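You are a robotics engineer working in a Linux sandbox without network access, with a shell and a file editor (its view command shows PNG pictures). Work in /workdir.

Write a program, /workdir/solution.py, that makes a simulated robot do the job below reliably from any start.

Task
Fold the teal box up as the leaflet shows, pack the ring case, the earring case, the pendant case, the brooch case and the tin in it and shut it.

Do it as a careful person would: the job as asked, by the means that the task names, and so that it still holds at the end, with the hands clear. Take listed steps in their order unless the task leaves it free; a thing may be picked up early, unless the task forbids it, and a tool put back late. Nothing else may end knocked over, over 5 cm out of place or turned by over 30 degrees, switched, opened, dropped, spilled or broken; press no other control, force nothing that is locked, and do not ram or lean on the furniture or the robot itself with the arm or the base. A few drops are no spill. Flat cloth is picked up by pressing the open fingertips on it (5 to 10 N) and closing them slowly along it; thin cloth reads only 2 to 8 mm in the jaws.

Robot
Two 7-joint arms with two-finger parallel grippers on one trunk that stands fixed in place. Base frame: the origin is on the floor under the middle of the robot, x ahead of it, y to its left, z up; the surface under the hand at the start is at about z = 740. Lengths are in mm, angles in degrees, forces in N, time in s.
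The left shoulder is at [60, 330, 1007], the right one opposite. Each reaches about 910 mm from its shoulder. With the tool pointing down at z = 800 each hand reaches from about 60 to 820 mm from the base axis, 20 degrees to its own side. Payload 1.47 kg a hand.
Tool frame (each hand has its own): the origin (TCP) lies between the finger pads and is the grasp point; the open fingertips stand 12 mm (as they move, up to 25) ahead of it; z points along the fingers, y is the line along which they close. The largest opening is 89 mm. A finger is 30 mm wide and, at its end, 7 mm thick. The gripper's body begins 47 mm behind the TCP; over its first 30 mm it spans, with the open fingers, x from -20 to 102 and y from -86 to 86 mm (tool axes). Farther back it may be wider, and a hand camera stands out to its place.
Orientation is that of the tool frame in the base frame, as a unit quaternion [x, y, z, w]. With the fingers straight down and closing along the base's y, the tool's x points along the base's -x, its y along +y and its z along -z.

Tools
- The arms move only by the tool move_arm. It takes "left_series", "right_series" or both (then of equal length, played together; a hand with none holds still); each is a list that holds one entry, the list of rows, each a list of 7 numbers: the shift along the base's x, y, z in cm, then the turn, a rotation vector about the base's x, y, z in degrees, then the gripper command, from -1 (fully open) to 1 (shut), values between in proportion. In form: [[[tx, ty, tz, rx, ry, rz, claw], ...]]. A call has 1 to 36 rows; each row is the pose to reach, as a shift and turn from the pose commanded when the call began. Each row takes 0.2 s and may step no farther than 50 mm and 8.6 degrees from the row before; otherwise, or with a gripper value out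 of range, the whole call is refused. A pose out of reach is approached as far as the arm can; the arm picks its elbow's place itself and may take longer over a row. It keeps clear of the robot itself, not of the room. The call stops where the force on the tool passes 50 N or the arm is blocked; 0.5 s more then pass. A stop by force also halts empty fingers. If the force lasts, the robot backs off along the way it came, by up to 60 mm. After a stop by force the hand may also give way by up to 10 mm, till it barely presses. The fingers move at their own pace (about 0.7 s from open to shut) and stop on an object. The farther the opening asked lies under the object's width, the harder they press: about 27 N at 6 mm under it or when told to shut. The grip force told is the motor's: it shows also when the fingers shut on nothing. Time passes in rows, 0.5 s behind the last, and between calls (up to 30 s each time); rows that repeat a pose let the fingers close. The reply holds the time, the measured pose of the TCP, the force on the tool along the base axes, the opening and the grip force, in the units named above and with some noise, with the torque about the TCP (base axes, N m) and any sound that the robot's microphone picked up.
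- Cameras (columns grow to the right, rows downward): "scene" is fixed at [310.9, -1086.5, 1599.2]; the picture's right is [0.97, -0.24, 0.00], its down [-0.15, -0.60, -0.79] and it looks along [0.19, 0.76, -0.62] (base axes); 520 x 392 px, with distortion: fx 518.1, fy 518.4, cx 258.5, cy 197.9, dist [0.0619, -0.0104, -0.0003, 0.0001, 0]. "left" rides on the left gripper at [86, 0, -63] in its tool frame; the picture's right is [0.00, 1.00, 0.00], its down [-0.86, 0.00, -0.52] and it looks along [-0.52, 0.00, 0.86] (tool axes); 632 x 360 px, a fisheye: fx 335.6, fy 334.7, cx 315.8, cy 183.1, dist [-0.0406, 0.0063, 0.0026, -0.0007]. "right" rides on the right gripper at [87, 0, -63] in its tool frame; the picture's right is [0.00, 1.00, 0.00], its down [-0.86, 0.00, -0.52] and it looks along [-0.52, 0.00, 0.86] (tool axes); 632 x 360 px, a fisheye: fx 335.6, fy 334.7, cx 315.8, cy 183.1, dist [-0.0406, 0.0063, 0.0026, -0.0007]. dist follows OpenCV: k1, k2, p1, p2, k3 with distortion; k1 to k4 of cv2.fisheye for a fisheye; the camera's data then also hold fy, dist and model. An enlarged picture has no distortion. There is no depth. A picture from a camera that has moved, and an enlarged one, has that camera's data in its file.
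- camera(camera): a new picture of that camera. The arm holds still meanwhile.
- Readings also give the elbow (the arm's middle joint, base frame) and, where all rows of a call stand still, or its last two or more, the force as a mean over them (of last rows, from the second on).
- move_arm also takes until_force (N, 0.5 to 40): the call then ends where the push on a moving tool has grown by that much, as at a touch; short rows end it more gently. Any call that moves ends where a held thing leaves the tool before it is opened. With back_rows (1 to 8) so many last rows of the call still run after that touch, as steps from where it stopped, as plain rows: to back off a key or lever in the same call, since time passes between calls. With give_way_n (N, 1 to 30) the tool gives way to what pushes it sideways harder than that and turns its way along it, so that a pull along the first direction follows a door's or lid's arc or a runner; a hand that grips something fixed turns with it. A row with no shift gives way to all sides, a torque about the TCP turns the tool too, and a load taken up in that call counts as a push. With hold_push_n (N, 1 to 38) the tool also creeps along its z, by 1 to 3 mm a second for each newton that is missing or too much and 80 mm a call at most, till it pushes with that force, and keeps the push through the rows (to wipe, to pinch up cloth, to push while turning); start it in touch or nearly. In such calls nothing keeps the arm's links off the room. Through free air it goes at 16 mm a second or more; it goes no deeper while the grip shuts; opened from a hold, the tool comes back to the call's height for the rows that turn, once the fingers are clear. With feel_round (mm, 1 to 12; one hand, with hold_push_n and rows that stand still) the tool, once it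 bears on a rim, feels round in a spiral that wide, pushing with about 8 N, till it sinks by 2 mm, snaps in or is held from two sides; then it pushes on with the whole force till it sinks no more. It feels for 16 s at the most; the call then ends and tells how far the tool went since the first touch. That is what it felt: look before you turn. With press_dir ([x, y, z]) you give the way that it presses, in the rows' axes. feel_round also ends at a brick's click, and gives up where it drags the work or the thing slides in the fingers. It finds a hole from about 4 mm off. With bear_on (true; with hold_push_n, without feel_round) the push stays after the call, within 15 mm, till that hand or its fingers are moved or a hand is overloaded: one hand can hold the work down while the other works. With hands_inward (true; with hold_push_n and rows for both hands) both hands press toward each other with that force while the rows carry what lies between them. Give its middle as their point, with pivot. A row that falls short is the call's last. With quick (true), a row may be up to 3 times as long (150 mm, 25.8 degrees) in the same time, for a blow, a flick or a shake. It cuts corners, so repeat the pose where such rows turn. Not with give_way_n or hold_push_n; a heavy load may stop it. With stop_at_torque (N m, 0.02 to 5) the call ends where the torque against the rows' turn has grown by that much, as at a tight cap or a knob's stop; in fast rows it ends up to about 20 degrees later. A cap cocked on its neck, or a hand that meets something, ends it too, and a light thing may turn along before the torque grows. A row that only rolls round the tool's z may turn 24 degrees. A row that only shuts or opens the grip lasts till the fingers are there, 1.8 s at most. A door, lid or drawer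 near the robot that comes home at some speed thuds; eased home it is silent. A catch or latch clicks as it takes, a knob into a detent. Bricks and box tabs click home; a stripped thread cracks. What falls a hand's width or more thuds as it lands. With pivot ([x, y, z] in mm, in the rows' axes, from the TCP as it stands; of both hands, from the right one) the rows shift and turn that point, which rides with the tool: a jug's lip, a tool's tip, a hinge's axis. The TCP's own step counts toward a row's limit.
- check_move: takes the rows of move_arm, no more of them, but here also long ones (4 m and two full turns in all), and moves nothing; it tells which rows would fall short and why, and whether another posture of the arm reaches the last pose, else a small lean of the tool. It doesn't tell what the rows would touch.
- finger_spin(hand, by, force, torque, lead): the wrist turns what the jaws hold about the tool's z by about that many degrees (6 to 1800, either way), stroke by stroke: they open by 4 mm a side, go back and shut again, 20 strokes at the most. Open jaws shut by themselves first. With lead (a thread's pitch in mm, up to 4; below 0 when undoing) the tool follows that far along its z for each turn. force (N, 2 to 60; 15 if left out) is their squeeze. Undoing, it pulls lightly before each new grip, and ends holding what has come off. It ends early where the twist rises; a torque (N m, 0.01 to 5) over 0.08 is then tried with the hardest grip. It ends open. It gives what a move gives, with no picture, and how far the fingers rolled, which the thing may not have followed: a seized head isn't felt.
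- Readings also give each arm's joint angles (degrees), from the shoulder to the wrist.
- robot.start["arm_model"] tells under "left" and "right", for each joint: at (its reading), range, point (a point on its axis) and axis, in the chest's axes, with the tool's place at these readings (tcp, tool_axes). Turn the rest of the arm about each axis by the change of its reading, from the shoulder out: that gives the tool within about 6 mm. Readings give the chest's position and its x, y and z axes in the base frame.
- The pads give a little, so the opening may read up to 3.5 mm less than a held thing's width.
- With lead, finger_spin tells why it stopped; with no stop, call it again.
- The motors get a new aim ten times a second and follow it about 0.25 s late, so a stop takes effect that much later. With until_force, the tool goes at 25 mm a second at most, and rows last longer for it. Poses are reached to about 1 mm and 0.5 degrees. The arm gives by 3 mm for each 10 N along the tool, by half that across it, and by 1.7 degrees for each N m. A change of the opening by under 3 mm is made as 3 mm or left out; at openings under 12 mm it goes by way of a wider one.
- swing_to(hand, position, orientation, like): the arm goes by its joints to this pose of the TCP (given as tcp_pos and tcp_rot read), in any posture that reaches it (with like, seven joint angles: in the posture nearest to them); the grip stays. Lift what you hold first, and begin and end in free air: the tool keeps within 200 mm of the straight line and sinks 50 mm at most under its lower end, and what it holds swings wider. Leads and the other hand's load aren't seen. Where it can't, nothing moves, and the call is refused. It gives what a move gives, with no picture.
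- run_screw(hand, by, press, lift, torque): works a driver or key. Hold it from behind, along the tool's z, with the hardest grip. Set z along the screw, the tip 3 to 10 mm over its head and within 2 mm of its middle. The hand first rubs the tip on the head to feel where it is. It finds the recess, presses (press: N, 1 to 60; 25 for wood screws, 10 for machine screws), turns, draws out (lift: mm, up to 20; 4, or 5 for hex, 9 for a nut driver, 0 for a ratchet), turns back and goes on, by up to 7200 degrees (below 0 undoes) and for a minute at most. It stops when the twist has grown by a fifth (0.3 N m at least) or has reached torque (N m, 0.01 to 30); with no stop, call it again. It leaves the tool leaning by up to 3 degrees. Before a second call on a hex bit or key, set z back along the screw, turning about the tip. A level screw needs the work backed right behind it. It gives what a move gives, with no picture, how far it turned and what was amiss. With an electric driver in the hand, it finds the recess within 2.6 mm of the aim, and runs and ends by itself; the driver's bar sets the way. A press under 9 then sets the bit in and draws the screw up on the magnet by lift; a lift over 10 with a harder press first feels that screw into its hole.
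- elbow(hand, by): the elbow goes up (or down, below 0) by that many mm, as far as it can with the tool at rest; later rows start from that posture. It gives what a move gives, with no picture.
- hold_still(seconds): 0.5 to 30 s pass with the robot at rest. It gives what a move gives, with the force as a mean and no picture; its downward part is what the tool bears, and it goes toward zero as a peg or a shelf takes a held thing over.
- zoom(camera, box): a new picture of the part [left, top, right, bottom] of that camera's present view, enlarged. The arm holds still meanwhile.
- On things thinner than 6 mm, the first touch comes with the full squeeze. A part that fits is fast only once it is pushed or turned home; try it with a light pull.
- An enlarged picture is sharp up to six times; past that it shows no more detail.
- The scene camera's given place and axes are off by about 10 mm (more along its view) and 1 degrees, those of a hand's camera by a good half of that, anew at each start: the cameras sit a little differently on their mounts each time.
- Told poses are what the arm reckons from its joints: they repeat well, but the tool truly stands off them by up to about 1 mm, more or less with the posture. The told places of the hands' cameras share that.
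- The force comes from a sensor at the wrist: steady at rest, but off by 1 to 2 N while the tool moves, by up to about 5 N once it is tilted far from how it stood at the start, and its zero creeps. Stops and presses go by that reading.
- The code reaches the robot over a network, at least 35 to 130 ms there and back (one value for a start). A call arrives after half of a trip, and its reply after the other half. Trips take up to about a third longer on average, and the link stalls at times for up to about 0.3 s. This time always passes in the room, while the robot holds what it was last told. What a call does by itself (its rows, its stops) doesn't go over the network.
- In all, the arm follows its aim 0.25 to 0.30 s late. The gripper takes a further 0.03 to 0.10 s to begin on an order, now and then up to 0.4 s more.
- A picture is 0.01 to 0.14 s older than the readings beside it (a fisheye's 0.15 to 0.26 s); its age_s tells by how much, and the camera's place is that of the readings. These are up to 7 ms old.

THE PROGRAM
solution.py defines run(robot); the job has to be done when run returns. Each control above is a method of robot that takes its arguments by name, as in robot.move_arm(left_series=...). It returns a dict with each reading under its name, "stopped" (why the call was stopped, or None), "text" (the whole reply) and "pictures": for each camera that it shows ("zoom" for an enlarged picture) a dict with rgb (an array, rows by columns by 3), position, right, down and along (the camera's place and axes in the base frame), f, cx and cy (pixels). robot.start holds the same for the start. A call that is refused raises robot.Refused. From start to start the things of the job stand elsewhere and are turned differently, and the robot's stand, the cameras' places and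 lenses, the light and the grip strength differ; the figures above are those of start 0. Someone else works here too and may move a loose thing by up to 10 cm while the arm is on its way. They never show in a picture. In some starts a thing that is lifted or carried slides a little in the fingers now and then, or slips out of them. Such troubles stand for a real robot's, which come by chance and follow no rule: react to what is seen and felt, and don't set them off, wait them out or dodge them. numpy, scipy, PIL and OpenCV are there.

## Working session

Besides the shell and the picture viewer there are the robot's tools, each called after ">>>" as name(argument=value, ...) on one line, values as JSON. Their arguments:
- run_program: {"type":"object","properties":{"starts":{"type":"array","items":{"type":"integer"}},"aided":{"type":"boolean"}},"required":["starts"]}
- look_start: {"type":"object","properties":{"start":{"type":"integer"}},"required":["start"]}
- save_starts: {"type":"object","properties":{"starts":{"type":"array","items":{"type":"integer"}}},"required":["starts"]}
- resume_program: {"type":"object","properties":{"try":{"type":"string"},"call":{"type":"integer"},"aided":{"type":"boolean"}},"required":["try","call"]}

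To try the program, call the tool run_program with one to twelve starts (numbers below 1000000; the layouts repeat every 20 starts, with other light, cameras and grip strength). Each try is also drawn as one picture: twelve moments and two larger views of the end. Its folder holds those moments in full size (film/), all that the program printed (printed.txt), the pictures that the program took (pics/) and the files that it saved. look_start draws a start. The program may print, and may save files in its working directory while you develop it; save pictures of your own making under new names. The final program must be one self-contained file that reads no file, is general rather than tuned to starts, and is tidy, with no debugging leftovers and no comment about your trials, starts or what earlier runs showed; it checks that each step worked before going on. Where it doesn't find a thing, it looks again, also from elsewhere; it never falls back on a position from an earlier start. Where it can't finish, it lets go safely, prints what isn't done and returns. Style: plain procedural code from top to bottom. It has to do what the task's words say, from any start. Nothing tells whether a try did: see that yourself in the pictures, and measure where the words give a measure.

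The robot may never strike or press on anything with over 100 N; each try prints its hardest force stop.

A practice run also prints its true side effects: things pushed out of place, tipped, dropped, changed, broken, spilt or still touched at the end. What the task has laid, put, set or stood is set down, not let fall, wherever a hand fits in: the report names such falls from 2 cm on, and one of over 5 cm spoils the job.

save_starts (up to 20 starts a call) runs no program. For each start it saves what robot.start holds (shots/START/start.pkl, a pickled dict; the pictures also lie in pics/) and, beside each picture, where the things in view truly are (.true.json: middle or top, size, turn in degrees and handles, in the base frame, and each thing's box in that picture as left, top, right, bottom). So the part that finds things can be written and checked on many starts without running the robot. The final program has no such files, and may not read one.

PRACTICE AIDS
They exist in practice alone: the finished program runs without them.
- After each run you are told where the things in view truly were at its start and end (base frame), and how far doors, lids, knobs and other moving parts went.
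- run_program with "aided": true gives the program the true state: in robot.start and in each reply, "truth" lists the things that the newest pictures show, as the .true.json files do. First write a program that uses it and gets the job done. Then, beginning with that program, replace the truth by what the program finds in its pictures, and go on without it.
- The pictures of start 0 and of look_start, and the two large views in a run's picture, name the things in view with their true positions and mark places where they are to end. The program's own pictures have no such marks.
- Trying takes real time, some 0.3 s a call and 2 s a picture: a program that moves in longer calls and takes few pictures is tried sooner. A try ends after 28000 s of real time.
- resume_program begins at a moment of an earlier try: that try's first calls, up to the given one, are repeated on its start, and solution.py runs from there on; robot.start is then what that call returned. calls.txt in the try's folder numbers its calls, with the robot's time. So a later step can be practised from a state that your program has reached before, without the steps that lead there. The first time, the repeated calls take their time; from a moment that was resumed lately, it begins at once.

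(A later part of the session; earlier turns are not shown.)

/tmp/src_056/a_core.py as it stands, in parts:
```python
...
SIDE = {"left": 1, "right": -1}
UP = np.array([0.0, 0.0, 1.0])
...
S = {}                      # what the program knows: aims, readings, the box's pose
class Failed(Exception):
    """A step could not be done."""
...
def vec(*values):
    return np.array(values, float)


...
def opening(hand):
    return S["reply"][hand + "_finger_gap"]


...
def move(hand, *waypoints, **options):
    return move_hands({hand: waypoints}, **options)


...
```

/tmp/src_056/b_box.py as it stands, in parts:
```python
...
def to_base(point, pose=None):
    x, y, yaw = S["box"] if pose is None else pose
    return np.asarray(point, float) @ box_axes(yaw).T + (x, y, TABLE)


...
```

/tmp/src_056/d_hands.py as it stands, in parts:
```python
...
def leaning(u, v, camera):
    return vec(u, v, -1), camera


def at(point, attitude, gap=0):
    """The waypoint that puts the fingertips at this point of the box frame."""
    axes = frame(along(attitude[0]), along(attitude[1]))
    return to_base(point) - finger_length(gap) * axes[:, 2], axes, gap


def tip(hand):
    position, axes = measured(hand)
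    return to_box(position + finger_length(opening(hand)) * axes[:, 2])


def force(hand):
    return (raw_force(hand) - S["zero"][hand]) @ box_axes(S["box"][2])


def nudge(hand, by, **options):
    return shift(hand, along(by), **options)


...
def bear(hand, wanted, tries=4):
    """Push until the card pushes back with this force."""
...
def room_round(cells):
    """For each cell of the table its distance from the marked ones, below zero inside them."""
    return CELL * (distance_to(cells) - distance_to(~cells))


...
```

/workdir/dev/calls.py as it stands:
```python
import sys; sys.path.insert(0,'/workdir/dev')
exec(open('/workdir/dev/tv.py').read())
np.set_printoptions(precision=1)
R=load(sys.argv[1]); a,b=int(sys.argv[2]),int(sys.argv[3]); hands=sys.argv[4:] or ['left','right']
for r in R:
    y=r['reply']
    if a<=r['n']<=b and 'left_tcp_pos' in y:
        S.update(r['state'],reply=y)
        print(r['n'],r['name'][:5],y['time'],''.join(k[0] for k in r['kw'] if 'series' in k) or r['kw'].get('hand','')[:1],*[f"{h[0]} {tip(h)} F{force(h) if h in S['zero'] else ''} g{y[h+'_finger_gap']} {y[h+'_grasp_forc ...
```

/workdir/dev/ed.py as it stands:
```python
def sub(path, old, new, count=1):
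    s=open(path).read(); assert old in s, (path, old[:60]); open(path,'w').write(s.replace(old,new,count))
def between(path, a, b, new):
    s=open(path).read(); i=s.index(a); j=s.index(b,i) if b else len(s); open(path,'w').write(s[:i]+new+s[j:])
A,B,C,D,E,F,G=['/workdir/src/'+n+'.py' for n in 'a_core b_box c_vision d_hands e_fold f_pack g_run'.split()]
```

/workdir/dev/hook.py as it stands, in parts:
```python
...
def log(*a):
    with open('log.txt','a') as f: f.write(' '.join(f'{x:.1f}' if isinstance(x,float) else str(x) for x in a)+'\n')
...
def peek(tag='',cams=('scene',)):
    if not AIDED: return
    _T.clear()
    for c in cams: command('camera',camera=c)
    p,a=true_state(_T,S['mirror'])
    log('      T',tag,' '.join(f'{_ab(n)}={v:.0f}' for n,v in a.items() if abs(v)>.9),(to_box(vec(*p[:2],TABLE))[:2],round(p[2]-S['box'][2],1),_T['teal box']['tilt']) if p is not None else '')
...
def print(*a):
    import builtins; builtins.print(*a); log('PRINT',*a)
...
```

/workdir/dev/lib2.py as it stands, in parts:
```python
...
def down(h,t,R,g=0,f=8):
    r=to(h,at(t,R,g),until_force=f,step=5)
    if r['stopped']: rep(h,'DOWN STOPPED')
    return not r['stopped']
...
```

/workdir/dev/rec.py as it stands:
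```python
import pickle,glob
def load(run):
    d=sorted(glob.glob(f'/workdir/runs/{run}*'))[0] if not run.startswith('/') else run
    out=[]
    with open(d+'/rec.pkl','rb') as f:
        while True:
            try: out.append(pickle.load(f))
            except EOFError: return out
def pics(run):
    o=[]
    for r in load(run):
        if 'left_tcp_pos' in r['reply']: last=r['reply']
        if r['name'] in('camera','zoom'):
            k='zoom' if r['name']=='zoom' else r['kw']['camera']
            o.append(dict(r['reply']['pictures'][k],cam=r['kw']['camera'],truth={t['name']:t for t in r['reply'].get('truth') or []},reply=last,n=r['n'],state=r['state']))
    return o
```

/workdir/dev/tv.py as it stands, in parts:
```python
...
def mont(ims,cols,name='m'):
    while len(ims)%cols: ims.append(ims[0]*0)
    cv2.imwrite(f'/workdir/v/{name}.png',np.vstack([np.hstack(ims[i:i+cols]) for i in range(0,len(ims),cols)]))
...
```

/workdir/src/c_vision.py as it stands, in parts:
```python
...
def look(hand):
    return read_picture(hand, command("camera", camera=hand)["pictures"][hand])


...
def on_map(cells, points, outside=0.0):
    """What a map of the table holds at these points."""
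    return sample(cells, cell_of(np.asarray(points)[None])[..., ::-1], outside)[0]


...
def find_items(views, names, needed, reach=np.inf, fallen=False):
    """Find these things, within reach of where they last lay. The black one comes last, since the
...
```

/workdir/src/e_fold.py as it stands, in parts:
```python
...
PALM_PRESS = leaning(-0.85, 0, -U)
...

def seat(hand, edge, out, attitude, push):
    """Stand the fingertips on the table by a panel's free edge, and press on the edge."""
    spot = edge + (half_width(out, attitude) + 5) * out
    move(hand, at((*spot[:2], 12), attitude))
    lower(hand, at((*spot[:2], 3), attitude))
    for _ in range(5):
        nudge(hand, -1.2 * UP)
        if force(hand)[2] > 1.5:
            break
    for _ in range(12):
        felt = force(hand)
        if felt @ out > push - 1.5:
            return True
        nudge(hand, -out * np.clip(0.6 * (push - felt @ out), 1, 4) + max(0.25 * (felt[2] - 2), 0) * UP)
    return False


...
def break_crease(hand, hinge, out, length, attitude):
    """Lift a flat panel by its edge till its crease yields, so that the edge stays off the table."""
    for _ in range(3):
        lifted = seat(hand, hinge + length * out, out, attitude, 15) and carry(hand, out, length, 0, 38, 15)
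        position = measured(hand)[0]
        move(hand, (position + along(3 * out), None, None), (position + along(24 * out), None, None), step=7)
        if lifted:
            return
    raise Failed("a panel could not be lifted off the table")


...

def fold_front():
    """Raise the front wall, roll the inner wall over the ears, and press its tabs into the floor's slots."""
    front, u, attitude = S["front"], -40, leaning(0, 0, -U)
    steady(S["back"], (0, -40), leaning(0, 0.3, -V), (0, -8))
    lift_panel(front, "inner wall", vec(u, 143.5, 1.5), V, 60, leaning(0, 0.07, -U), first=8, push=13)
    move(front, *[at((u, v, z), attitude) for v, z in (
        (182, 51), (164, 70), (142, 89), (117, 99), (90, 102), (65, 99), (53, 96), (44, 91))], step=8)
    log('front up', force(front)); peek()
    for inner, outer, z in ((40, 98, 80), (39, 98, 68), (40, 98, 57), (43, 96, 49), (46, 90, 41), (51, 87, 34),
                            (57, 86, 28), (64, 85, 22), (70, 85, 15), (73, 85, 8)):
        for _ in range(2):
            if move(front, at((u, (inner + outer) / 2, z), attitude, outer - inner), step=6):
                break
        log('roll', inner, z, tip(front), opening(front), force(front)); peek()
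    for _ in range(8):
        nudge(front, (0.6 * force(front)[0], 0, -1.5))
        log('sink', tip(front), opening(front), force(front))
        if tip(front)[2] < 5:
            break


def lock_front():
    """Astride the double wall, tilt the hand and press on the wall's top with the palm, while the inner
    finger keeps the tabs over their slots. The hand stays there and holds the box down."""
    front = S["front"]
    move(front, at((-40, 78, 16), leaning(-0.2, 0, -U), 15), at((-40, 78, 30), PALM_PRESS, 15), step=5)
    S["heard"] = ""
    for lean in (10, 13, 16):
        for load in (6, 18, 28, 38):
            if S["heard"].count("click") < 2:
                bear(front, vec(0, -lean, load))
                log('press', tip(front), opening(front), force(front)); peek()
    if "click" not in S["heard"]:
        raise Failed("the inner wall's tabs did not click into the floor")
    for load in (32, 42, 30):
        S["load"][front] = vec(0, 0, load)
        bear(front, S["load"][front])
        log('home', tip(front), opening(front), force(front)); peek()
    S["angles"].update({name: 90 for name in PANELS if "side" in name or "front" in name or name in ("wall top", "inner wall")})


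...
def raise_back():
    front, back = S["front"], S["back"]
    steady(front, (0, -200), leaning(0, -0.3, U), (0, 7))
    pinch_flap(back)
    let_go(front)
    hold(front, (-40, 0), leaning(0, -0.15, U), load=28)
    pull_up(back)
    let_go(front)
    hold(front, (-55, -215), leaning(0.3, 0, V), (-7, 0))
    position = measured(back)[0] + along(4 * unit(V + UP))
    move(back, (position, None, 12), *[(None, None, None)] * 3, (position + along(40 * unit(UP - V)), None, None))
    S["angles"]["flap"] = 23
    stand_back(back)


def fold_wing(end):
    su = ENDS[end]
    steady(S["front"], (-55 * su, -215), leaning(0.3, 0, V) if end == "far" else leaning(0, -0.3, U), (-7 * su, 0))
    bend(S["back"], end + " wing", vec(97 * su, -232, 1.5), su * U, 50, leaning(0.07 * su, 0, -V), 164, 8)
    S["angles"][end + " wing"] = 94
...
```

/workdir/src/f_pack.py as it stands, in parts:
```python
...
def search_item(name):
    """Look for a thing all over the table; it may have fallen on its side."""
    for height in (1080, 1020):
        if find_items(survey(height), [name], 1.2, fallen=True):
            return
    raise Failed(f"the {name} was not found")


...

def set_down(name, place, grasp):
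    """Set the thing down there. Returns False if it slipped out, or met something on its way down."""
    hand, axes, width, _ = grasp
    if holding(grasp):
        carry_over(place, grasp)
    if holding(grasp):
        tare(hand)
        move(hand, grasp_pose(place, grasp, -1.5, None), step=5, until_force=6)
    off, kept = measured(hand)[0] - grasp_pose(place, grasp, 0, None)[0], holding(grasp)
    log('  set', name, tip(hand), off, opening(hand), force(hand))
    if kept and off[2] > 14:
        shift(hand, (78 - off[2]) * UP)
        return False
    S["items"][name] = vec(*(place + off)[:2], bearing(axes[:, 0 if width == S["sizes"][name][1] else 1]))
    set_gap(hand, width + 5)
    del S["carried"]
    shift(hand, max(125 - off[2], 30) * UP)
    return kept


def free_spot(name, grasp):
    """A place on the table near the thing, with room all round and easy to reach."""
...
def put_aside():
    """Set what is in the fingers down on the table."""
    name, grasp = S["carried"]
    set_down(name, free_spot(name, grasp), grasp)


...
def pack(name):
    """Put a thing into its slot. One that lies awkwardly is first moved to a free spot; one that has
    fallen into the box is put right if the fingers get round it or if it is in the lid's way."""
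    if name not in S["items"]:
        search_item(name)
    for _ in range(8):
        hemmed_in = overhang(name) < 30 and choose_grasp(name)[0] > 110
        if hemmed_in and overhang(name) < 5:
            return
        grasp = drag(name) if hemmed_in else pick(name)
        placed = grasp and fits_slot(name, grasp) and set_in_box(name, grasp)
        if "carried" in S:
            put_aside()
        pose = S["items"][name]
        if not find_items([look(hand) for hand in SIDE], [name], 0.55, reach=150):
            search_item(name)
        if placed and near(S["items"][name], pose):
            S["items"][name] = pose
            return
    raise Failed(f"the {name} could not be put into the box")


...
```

```bash
cd /workdir && python3 dev/calls.py 057_start33 174 192 | cut -c1-135; python3 dev/calls.py 057_start33 237 256 | cut -c1-135; python3 dev/calls.py 057_start33 188 188 right; python3 dev/calls.py 057_start33 250 250 right; for s in 32 33 34 37; do dev/L 057_start$s 100 | grep 'carry' | awk '{printf "%s:%s/%s ", $2,$3,$4} END {print ""}'; done
```

```text
176 swing 262.9 r l [20.  54.9  6.6] F[ 4.4  1.5 29.4] g0.0 21.8 r [-172.   -35.7  146.1] F[ 0.1 -0.1  0.1] g0.0 22.4 
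177 move_ 264.1 r l [19.9 54.9  6.6] F[ 4.3  1.5 29.5] g0.0 21.8 r [-171.5  -36.2  116.9] F[ 0.2  0.2 -0.3] g0.0 22.3 
178 move_ 268.9 r l [19.9 54.9  6.6] F[ 4.2  1.4 29.5] g0.0 21.9 r [-171.7  -35.7   21.3] F[-0.4 -0.1  0.4] g0.0 22.3 
179 move_ 270.1 r l [19.9 54.9  6.6] F[ 4.2  1.5 29.5] g0.0 22.0 r [-171.4  -35.4   12.6] F[ 0.2 -0.  -0. ] g0.0 22.0 
180 move_ 271.5 r l [19.9 54.9  6.6] F[ 4.2  1.5 29.5] g0.0 21.5 r [-171.3  -35.8    3.4] F[ 0.1 -0.  -0.1] g0.0 22.7 
181 move_ 272.7 r l [19.9 54.9  6.6] F[ 4.1  1.5 29.5] g0.0 21.9 r [-171.7  -35.8    2.7] F[ 0.1 -0.1  0. ] g0.0 22.3 
182 move_ 273.9 r l [19.8 54.9  6.6] F[ 4.2  1.5 29.5] g0.0 22.2 r [-171.7  -35.5    0.4] F[0. 0. 0.] g0.0 22.2 
183 move_ 275.1 r l [19.8 54.9  6.6] F[ 4.1  1.5 29.5] g0.0 22.2 r [-171.3  -36.1   -0.4] F[-0.  -0.   0.1] g0.0 23.0 
184 move_ 276.4 r l [19.8 54.9  6.6] F[ 4.1  1.5 29.5] g0.0 22.3 r [-171.5  -36.    -1.4] F[-0.1 -0.1 -0.1] g0.0 22.4 
185 move_ 277.6 r l [19.8 54.8  6.6] F[ 4.1  1.5 29.5] g0.0 22.3 r [-171.4  -35.8   -2.4] F[ 0.  -0.1  0. ] g0.0 22.9 
186 move_ 278.8 r l [19.8 54.8  6.6] F[ 4.2  1.4 29.3] g0.0 22.3 r [-168.4  -34.9   -3.1] F[-2.8  1.1  0.8] g0.0 22.4 
187 move_ 280.0 r l [19.7 54.8  6.6] F[ 4.4  1.3 29.1] g0.0 21.7 r [-168.4  -34.9   -3.1] F[-9.   0.9  4.1] g0.0 22.6 
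188 move_ 281.2 r l [19.6 54.5  6.5] F[ 4.6  1.3 29. ] g0.0 21.6 r [-168.4  -34.9   -3.1] F[-13.6   1.3   4.5] g0.0 22.1 
189 move_ 283.4 r l [19.6 54.5  6.5] F[ 4.1  1.5 29.6] g0.0 21.8 r [-147.2  -34.9   33.3] F[-0.  -0.1  0. ] g0.0 23.0 
190 move_ 285.2 r l [19.6 54.5  6.5] F[ 4.1  1.5 29.5] g0.0 21.8 r [-171.1  -35.6   33.7] F[-0.2 -0.1  0. ] g0.0 22.0 
191 move_ 286.6 r l [19.6 54.5  6.5] F[ 4.   1.5 29.6] g0.0 21.9 r [-171.8  -35.7   12.5] F[-0.  -0.3 -0. ] g0.0 22.2 
192 move_ 288.0 r l [19.6 54.5  6.5] F[ 4.   1.5 29.6] g0.0 22.1 r [-171.2  -35.7    3. ] F[-0.2 -0.2 -0.1] g0.0 22.2 
239 swing 352.3 r l [19.6 55.   6.5] F[ 6.6 -1.4 27.9] g0.0 22.1 r [-171.   -35.   145.7] F[-0.1  0.1 -0.1] g0.0 22.3 
240 move_ 353.6 r l [19.6 55.   6.5] F[ 6.7 -1.3 27.6] g0.0 22.0 r [-170.7  -35.2  116.4] F[ 0.1  0.1 -0.3] g0.0 22.9 
241 move_ 358.4 r l [19.5 55.   6.5] F[ 6.5 -1.3 27.6] g0.0 21.7 r [-171.1  -35.1   21.8] F[-0.2  0.1  0.4] g0.0 22.1 
242 move_ 359.8 r l [19.4 55.   6.5] F[ 6.4 -1.3 27.7] g0.0 22.1 r [-170.7  -34.9   11.6] F[-0.  -0.1 -0.1] g0.0 22.4 
243 move_ 361.2 r l [19.4 55.   6.5] F[ 6.4 -1.3 27.8] g0.0 21.9 r [-171.2  -34.9    3.2] F[-0.2 -0.   0.1] g0.0 22.0 
244 move_ 363.1 r l [19.4 55.   6.5] F[ 6.3 -1.3 27.8] g0.0 22.2 r [-170.6  -35.1    1.8] F[0.  0.  0.1] g0.0 22.8 
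245 move_ 364.4 r l [19.3 54.9  6.5] F[ 6.3 -1.2 27.8] g0.0 22.1 r [-171.7  -34.9    0.2] F[ 0.1 -0.   0. ] g0.0 22.4 
246 move_ 365.6 r l [19.3 54.9  6.5] F[ 6.2 -1.2 27.8] g0.0 21.8 r [-171.9  -35.2   -0.6] F[ 0.1 -0.   0.1] g0.0 22.4 
247 move_ 366.8 r l [19.3 54.9  6.5] F[ 6.2 -1.2 27.9] g0.0 21.7 r [-172.   -35.2   -1.5] F[-0.   0.1  0.1] g0.0 21.9 
248 move_ 368.0 r l [19.3 54.9  6.5] F[ 6.2 -1.1 27.8] g0.0 22.1 r [-172.1  -34.9   -2.7] F[ 0.  -0.   0.1] g0.0 22.5 
249 move_ 369.2 r l [19.3 54.9  6.5] F[ 6.1 -1.1 27.8] g0.0 21.9 r [-168.   -35.4   -3.5] F[-0.3  0.2  0.1] g0.0 22.4 
250 move_ 370.4 r l [19.3 55.   6.5] F[ 6.4 -1.3 27.6] g0.0 21.7 r [-167.8  -35.1   -3.7] F[-6.7  0.2  2.9] g0.0 21.7 
251 move_ 371.7 r l [19.3 55.   6.5] F[ 6.5 -1.3 27.4] g0.0 22.4 r [-167.8  -35.1   -3.7] F[-12.    0.1   4.2] g0.0 21.5 
252 move_ 372.9 r l [19.3 55.   6.5] F[ 6.7 -1.4 27.3] g0.0 22.4 r [-167.5  -35.    -3.8] F[-16.7  -1.4   7. ] g0.0 22.4 
253 move_ 375.1 r l [19.3 55.2  6.5] F[ 6.2 -0.8 27.7] g0.0 21.8 r [-153.7  -36.6   31.3] F[-10.5  -1.5   2.3] g0.0 22.2 
254 move_ 377.1 r l [19.2 55.2  6.5] F[ 5.8 -0.6 28.1] g0.0 21.9 r [-177.1  -36.7   31. ] F[-0.2  0.1  0. ] g0.0 22.5 
255 move_ 378.5 r l [19.2 55.2  6.5] F[ 5.8 -0.6 28.1] g0.0 21.8 r [-171.8  -34.6   11.5] F[0.1 0.  0. ] g0.0 22.6 
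256 move_ 379.9 r l [19.2 55.2  6.5] F[ 5.7 -0.6 28.2] g0.0 22.0 r [-171.6  -34.9    3.2] F[ 0.1 -0.1 -0.1] g0.0 22.0 
188 move_ 281.2 r r [-168.4  -34.9   -3.1] F[-13.6   1.3   4.5] g0.0 22.1 q[ 36  15   1 136   3  34 114] 
250 move_ 370.4 r r [-167.8  -35.1   -3.7] F[-6.7  0.2  2.9] g0.0 21.7 q[ 34  15   3 137   2  32 114] 
38:9.1/3.1 60:4.7/2.7 38:10.2/3.9 60:6.7/3.2 38:14.7/3.8 60:18.7/4.4 38:14.6/3.7 38:9.8/3.2 60:4.9/3.4 38:13.9/4.1 60:20.2/2.3 60:0.4/2.8 
38:9.5/3.4 60:4.6/3.0 38:0.0/-0.0 38:0.0/-0.1 38:0.1/0.1 38:9.7/4.7 60:7.1/3.2 38:14.7/3.9 60:19.4/3.8 38:14.5/3.4 38:9.7/3.0 60:8.9/2.1 38:12.3/3.7 60:7.0/2.9 60:0.4/2.8 
38:9.5/3.5 60:5.0/3.4 38:11.2/4.0 60:6.7/3.1 38:14.3/3.7 60:18.3/4.5 
38:9.8/3.3 60:5.0/3.2 38:11.3/3.9 60:6.6/3.2 38:14.0/3.6 60:17.2/6.2 38:15.5/3.0 38:10.0/3.2 60:8.4/2.1 38:13.0/3.8 60:7.5/3.3 60:1.1/3.0 
```

```bash
cd /workdir && cat > /tmp/t19.py <<'E'
exec(open('/workdir/dev/tv.py').read())
P=[p for p in pics('057_start33') if 150<p['n']<230 and p['cam']!='scene']
print([(p['n'],p['cam']) for p in P])
mont([np.ascontiguousarray(p['rgb'][:,:,::-1]) for p in P if p['n'] in (156,157,223,224)],2)
S.update(pickle.load(open('/workdir/runs/057_start33/state157.pkl','rb')))
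inside=room_round(~S['table'])
for u in (-150,-160,-170,-180,-190): print(u,on_map(inside,to_base(vec(u,-35,0))))
E
python3 /tmp/t19.py
```

```text
[(156, 'left'), (157, 'right'), (164, 'left'), (165, 'right'), (174, 'left'), (175, 'right'), (223, 'left'), (224, 'right'), (227, 'left'), (228, 'right')]
-150 14.144574491834419
-160 4.332533193351651
-170 -9.479508105131004
-180 -19.29154940361377
-190 -29.103590702096426
```

View /workdir/v/m.png

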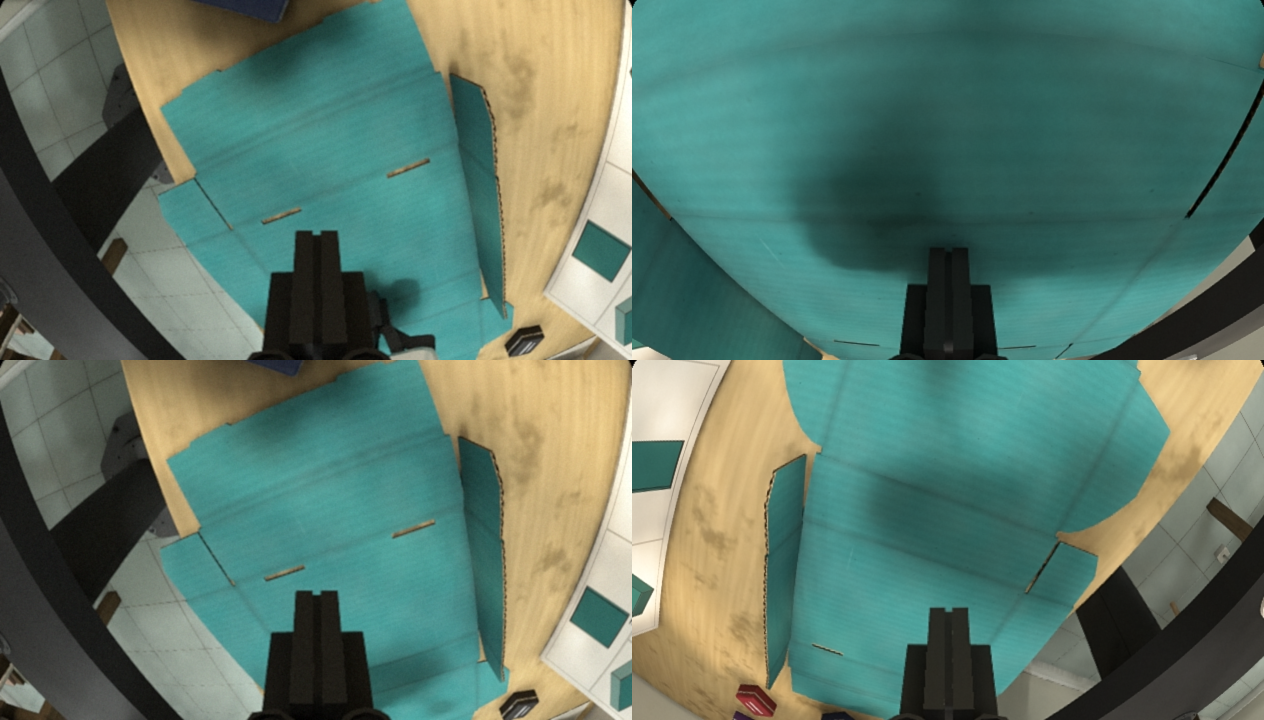

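```bash
cd /workdir && cat > /tmp/t20.py <<'E'
exec(open('/workdir/dev/tv.py').read())
for run in sys.argv[1:]:
    out=[]; prev=False
    for r in load(run):
        y=r['reply']
        if 'left_tcp_pos' not in y or 'box' not in r['state']: continue
        S.update(r['state'],reply=y)
        hs=[h for h in SIDE if h+'_series' in r['kw']]
        if len(hs)!=1 or hs[0] not in S['zero']: continue
        h=hs[0]; t=tip(h); f=force(h)
        now=t[2]<2.5 and np.hypot(*f[:2])>11 and opening(h)<1
        if now and not prev: out.append(f'{h[0]}({t[0]:.0f},{t[1]:.0f}):{t[2]:.1f}')
        prev=now
    print(run,*out)
E
python3 /tmp/t20.py 054_start4 056_start21 057_start32 057_start33 057_start34 057_start37; dev/L 057_start33 200 | head -24
```

```text
054_start4 r(-163,-36):0.4 l(-40,212):1.0 r(30,-347):0.5 r(-151,-232):0.4
056_start21 r(-165,-35):1.0 l(-40,211):0.6 r(30,-349):0.8 r(-154,-232):-2.9
057_start32 r(164,36):1.6 l(-164,-35):0.6 r(-40,213):0.3 r(-40,213):0.2 l(30,-347):0.7 l(-152,-232):0.6
057_start33 l(161,39):0.8 r(-168,-35):-3.1 r(-169,-35):-2.7 r(-168,-35):-3.0 r(-168,-35):-3.7 l(-40,212):-0.0 l(-41,213):0.1 r(30,-347):0.5 r(-152,-232):0.5
057_start34 l(165,37):1.2 r(-165,-35):1.1 l(-40,213):0.2 l(-40,214):0.5
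057_start37 r(165,38):0.8 l(-164,-35):-0.0 r(-40,211):-0.5 r(-40,215):-0.3 l(30,-348):0.1 l(154,-232):1.9 l(-152,-232):0.2
=== 057_start33
    item ring case 3.3 [656.6 427.2 -90. ] ((46, 46, 32), 'ring case')
    item earring case 5.7 [644.  282.8 -43.8] ((55, 42, 26), 'earring case')
    item pendant case 5.3 [500.6 246.8 -34. ] ((70, 46, 26), 'pendant case')
    item tin 4.3 [ 481.4 -394.   -21.8] ((47, 47, 24), 'tin')
    item brooch case 3.9 [ 771.4 -282.8 -109. ] ((50, 50, 28), 'brooch case')
      err ring case [-0.4  1.2] -0.0 z 756.0 tilt 0 box [-115.4  412.1]
      err earring case [0.  1.8] 0.2 z 753.0 tilt 0 box [-73.5 272.7]
      err pendant case [-1.4  0.8] -0.0 z 753.0 tilt 0 box [-192.3  187.3]
      err tin [-0.6  0. ] 35.2 z 752.0 tilt 0 box [  27.3 -414.1]
      err brooch case [-0.6  0.2] -0.0 z 754.0 tilt 0 box [ 255.2 -203.2]
    share 0.9
  LOC 29 [612.    0.2 -22. ] err [ 0.4 -0.6  0. ] 
MARK fold_sides  call 29 t 41.3 [18, 36, -1, 76, 1, 69, 63] [28, 14, -7, 108, 2, 58, 110]
MARK slide_box  call 29 t 41.3 [18, 36, -1, 76, 1, 69, 63] [28, 14, -7, 108, 2, 58, 110]
    share 0.9
  LOC 33 [610.6   0.8 -21.7] err [-1.4 -0.2  0.3] 
    share 0.8
  LOC 42 [612.   -0.4 -22. ] err [ 0.3 -1.3 -0.1] 
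    share 0.9
  LOC 46 [608.6   0.7 -21.4] err [-3.4 -0.3  0.6] 
    share 0.5
    share 0.5
  LOC 56 [608.6   0.7 -21.4] err [-3.4 -0.3  0.6] 
```

```bash
cd /workdir && python3 - <<'E'
exec(open('dev/ed.py').read())
sub(E,'''def seat(hand, edge, out, attitude, push):
    """Stand the fingertips on the table by a panel's free edge, and press on the edge."""''','''def seat(hand, edge, out, attitude, push, height=2.0):
    """Stand the fingertips on the table by a panel's free edge, and press on the edge.
    Where the table ends short of them, they are held at this height."""''')
sub(E,'''        if force(hand)[2] > 1.5:
            break
    for _ in range(12):''','''        if force(hand)[2] > 1.5:
            break
    else:
        nudge(hand, (height - tip(hand)[2]) * UP)
    for _ in range(12):''')
sub(E,'''    for _ in range(3):
        lifted = seat(hand, hinge + length * out, out, attitude, 15) and''','''    for height in (0.7, 1.7, -0.3):
        lifted = seat(hand, hinge + length * out, out, attitude, 15, height) and''')
sub(E,'''        for _ in range(2):
            if move(front, at((u, (inner + outer) / 2, z), attitude, outer - inner), step=6):
                break
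''','''        persist(front, at((u, (inner + outer) / 2, z), attitude, outer - inner))
''')
sub(E,'''def fold_front():''','''def persist(hand, waypoint):
    """Go there even if the move is stopped because the card comes loose between the fingers."""
    for _ in range(3):
        if move(hand, waypoint, step=6):
            return


def fold_front():''')
between(E,'''    front = S["front"]
    move(front, at((-40, 78, 16)''','''    for load in (32, 42, 30):''','''    front, back = S["front"], S["back"]
    S["load"][back], S["heard"] = vec(0, 4, 33), ""
    bear(back, S["load"][back])
    persist(front, at((-40, 78, 16), leaning(-0.2, 0, -U), 15))
    for lean in (9, 11, 14):
        persist(front, at((-40, 78, 30), PALM_PRESS, 15))
        for _ in range(8):
            if force(front)[1] > 1.5 - lean:
                nudge(front, np.clip(0.6 * (lean + force(front)[1]), 1, 5) * V)
        for load in (6, 18, 28, 38):
            if "click" not in S["heard"]:
                bear(front, vec(0, -lean, load))
                log('press', tip(front), opening(front), force(front)); peek()
        if "click" in S["heard"]:
            break
    else:
        raise Failed("the inner wall's tabs did not click into the floor")
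''')
sub(F,'''    name, grasp = S["carried"]
    set_down(name, free_spot(name, grasp), grasp)''','''    name, grasp = S["carried"]
    return set_down(name, free_spot(name, grasp), grasp, 30)''')
sub(F,'''def set_down(name, place, grasp):
    """Set the thing down there. Returns False if it slipped out, or met something on its way down."""''','''def set_down(name, place, grasp, early=14):
    """Set the thing down there. Returns False if it slipped out, or met something more than early above its place."""''')
sub(F,'''off[2] > 14:''','''off[2] > early:''')
sub(F,'''        if "carried" in S:
            put_aside()
        pose = S["items"][name]
        if not find_items([look(hand) for hand in SIDE], [name], 0.55, reach=150):
            search_item(name)
''','''        aside = "carried" in S and put_aside()
        if "carried" in S:
            raise Failed(f"there is nowhere to set the {name} down")
        pose = S["items"][name]
        if not ((placed or aside) and find_items([look(hand) for hand in SIDE], [name], 0.55, reach=150)):
            search_item(name)
''')
E
dev/B
```

```text
(no output)
```

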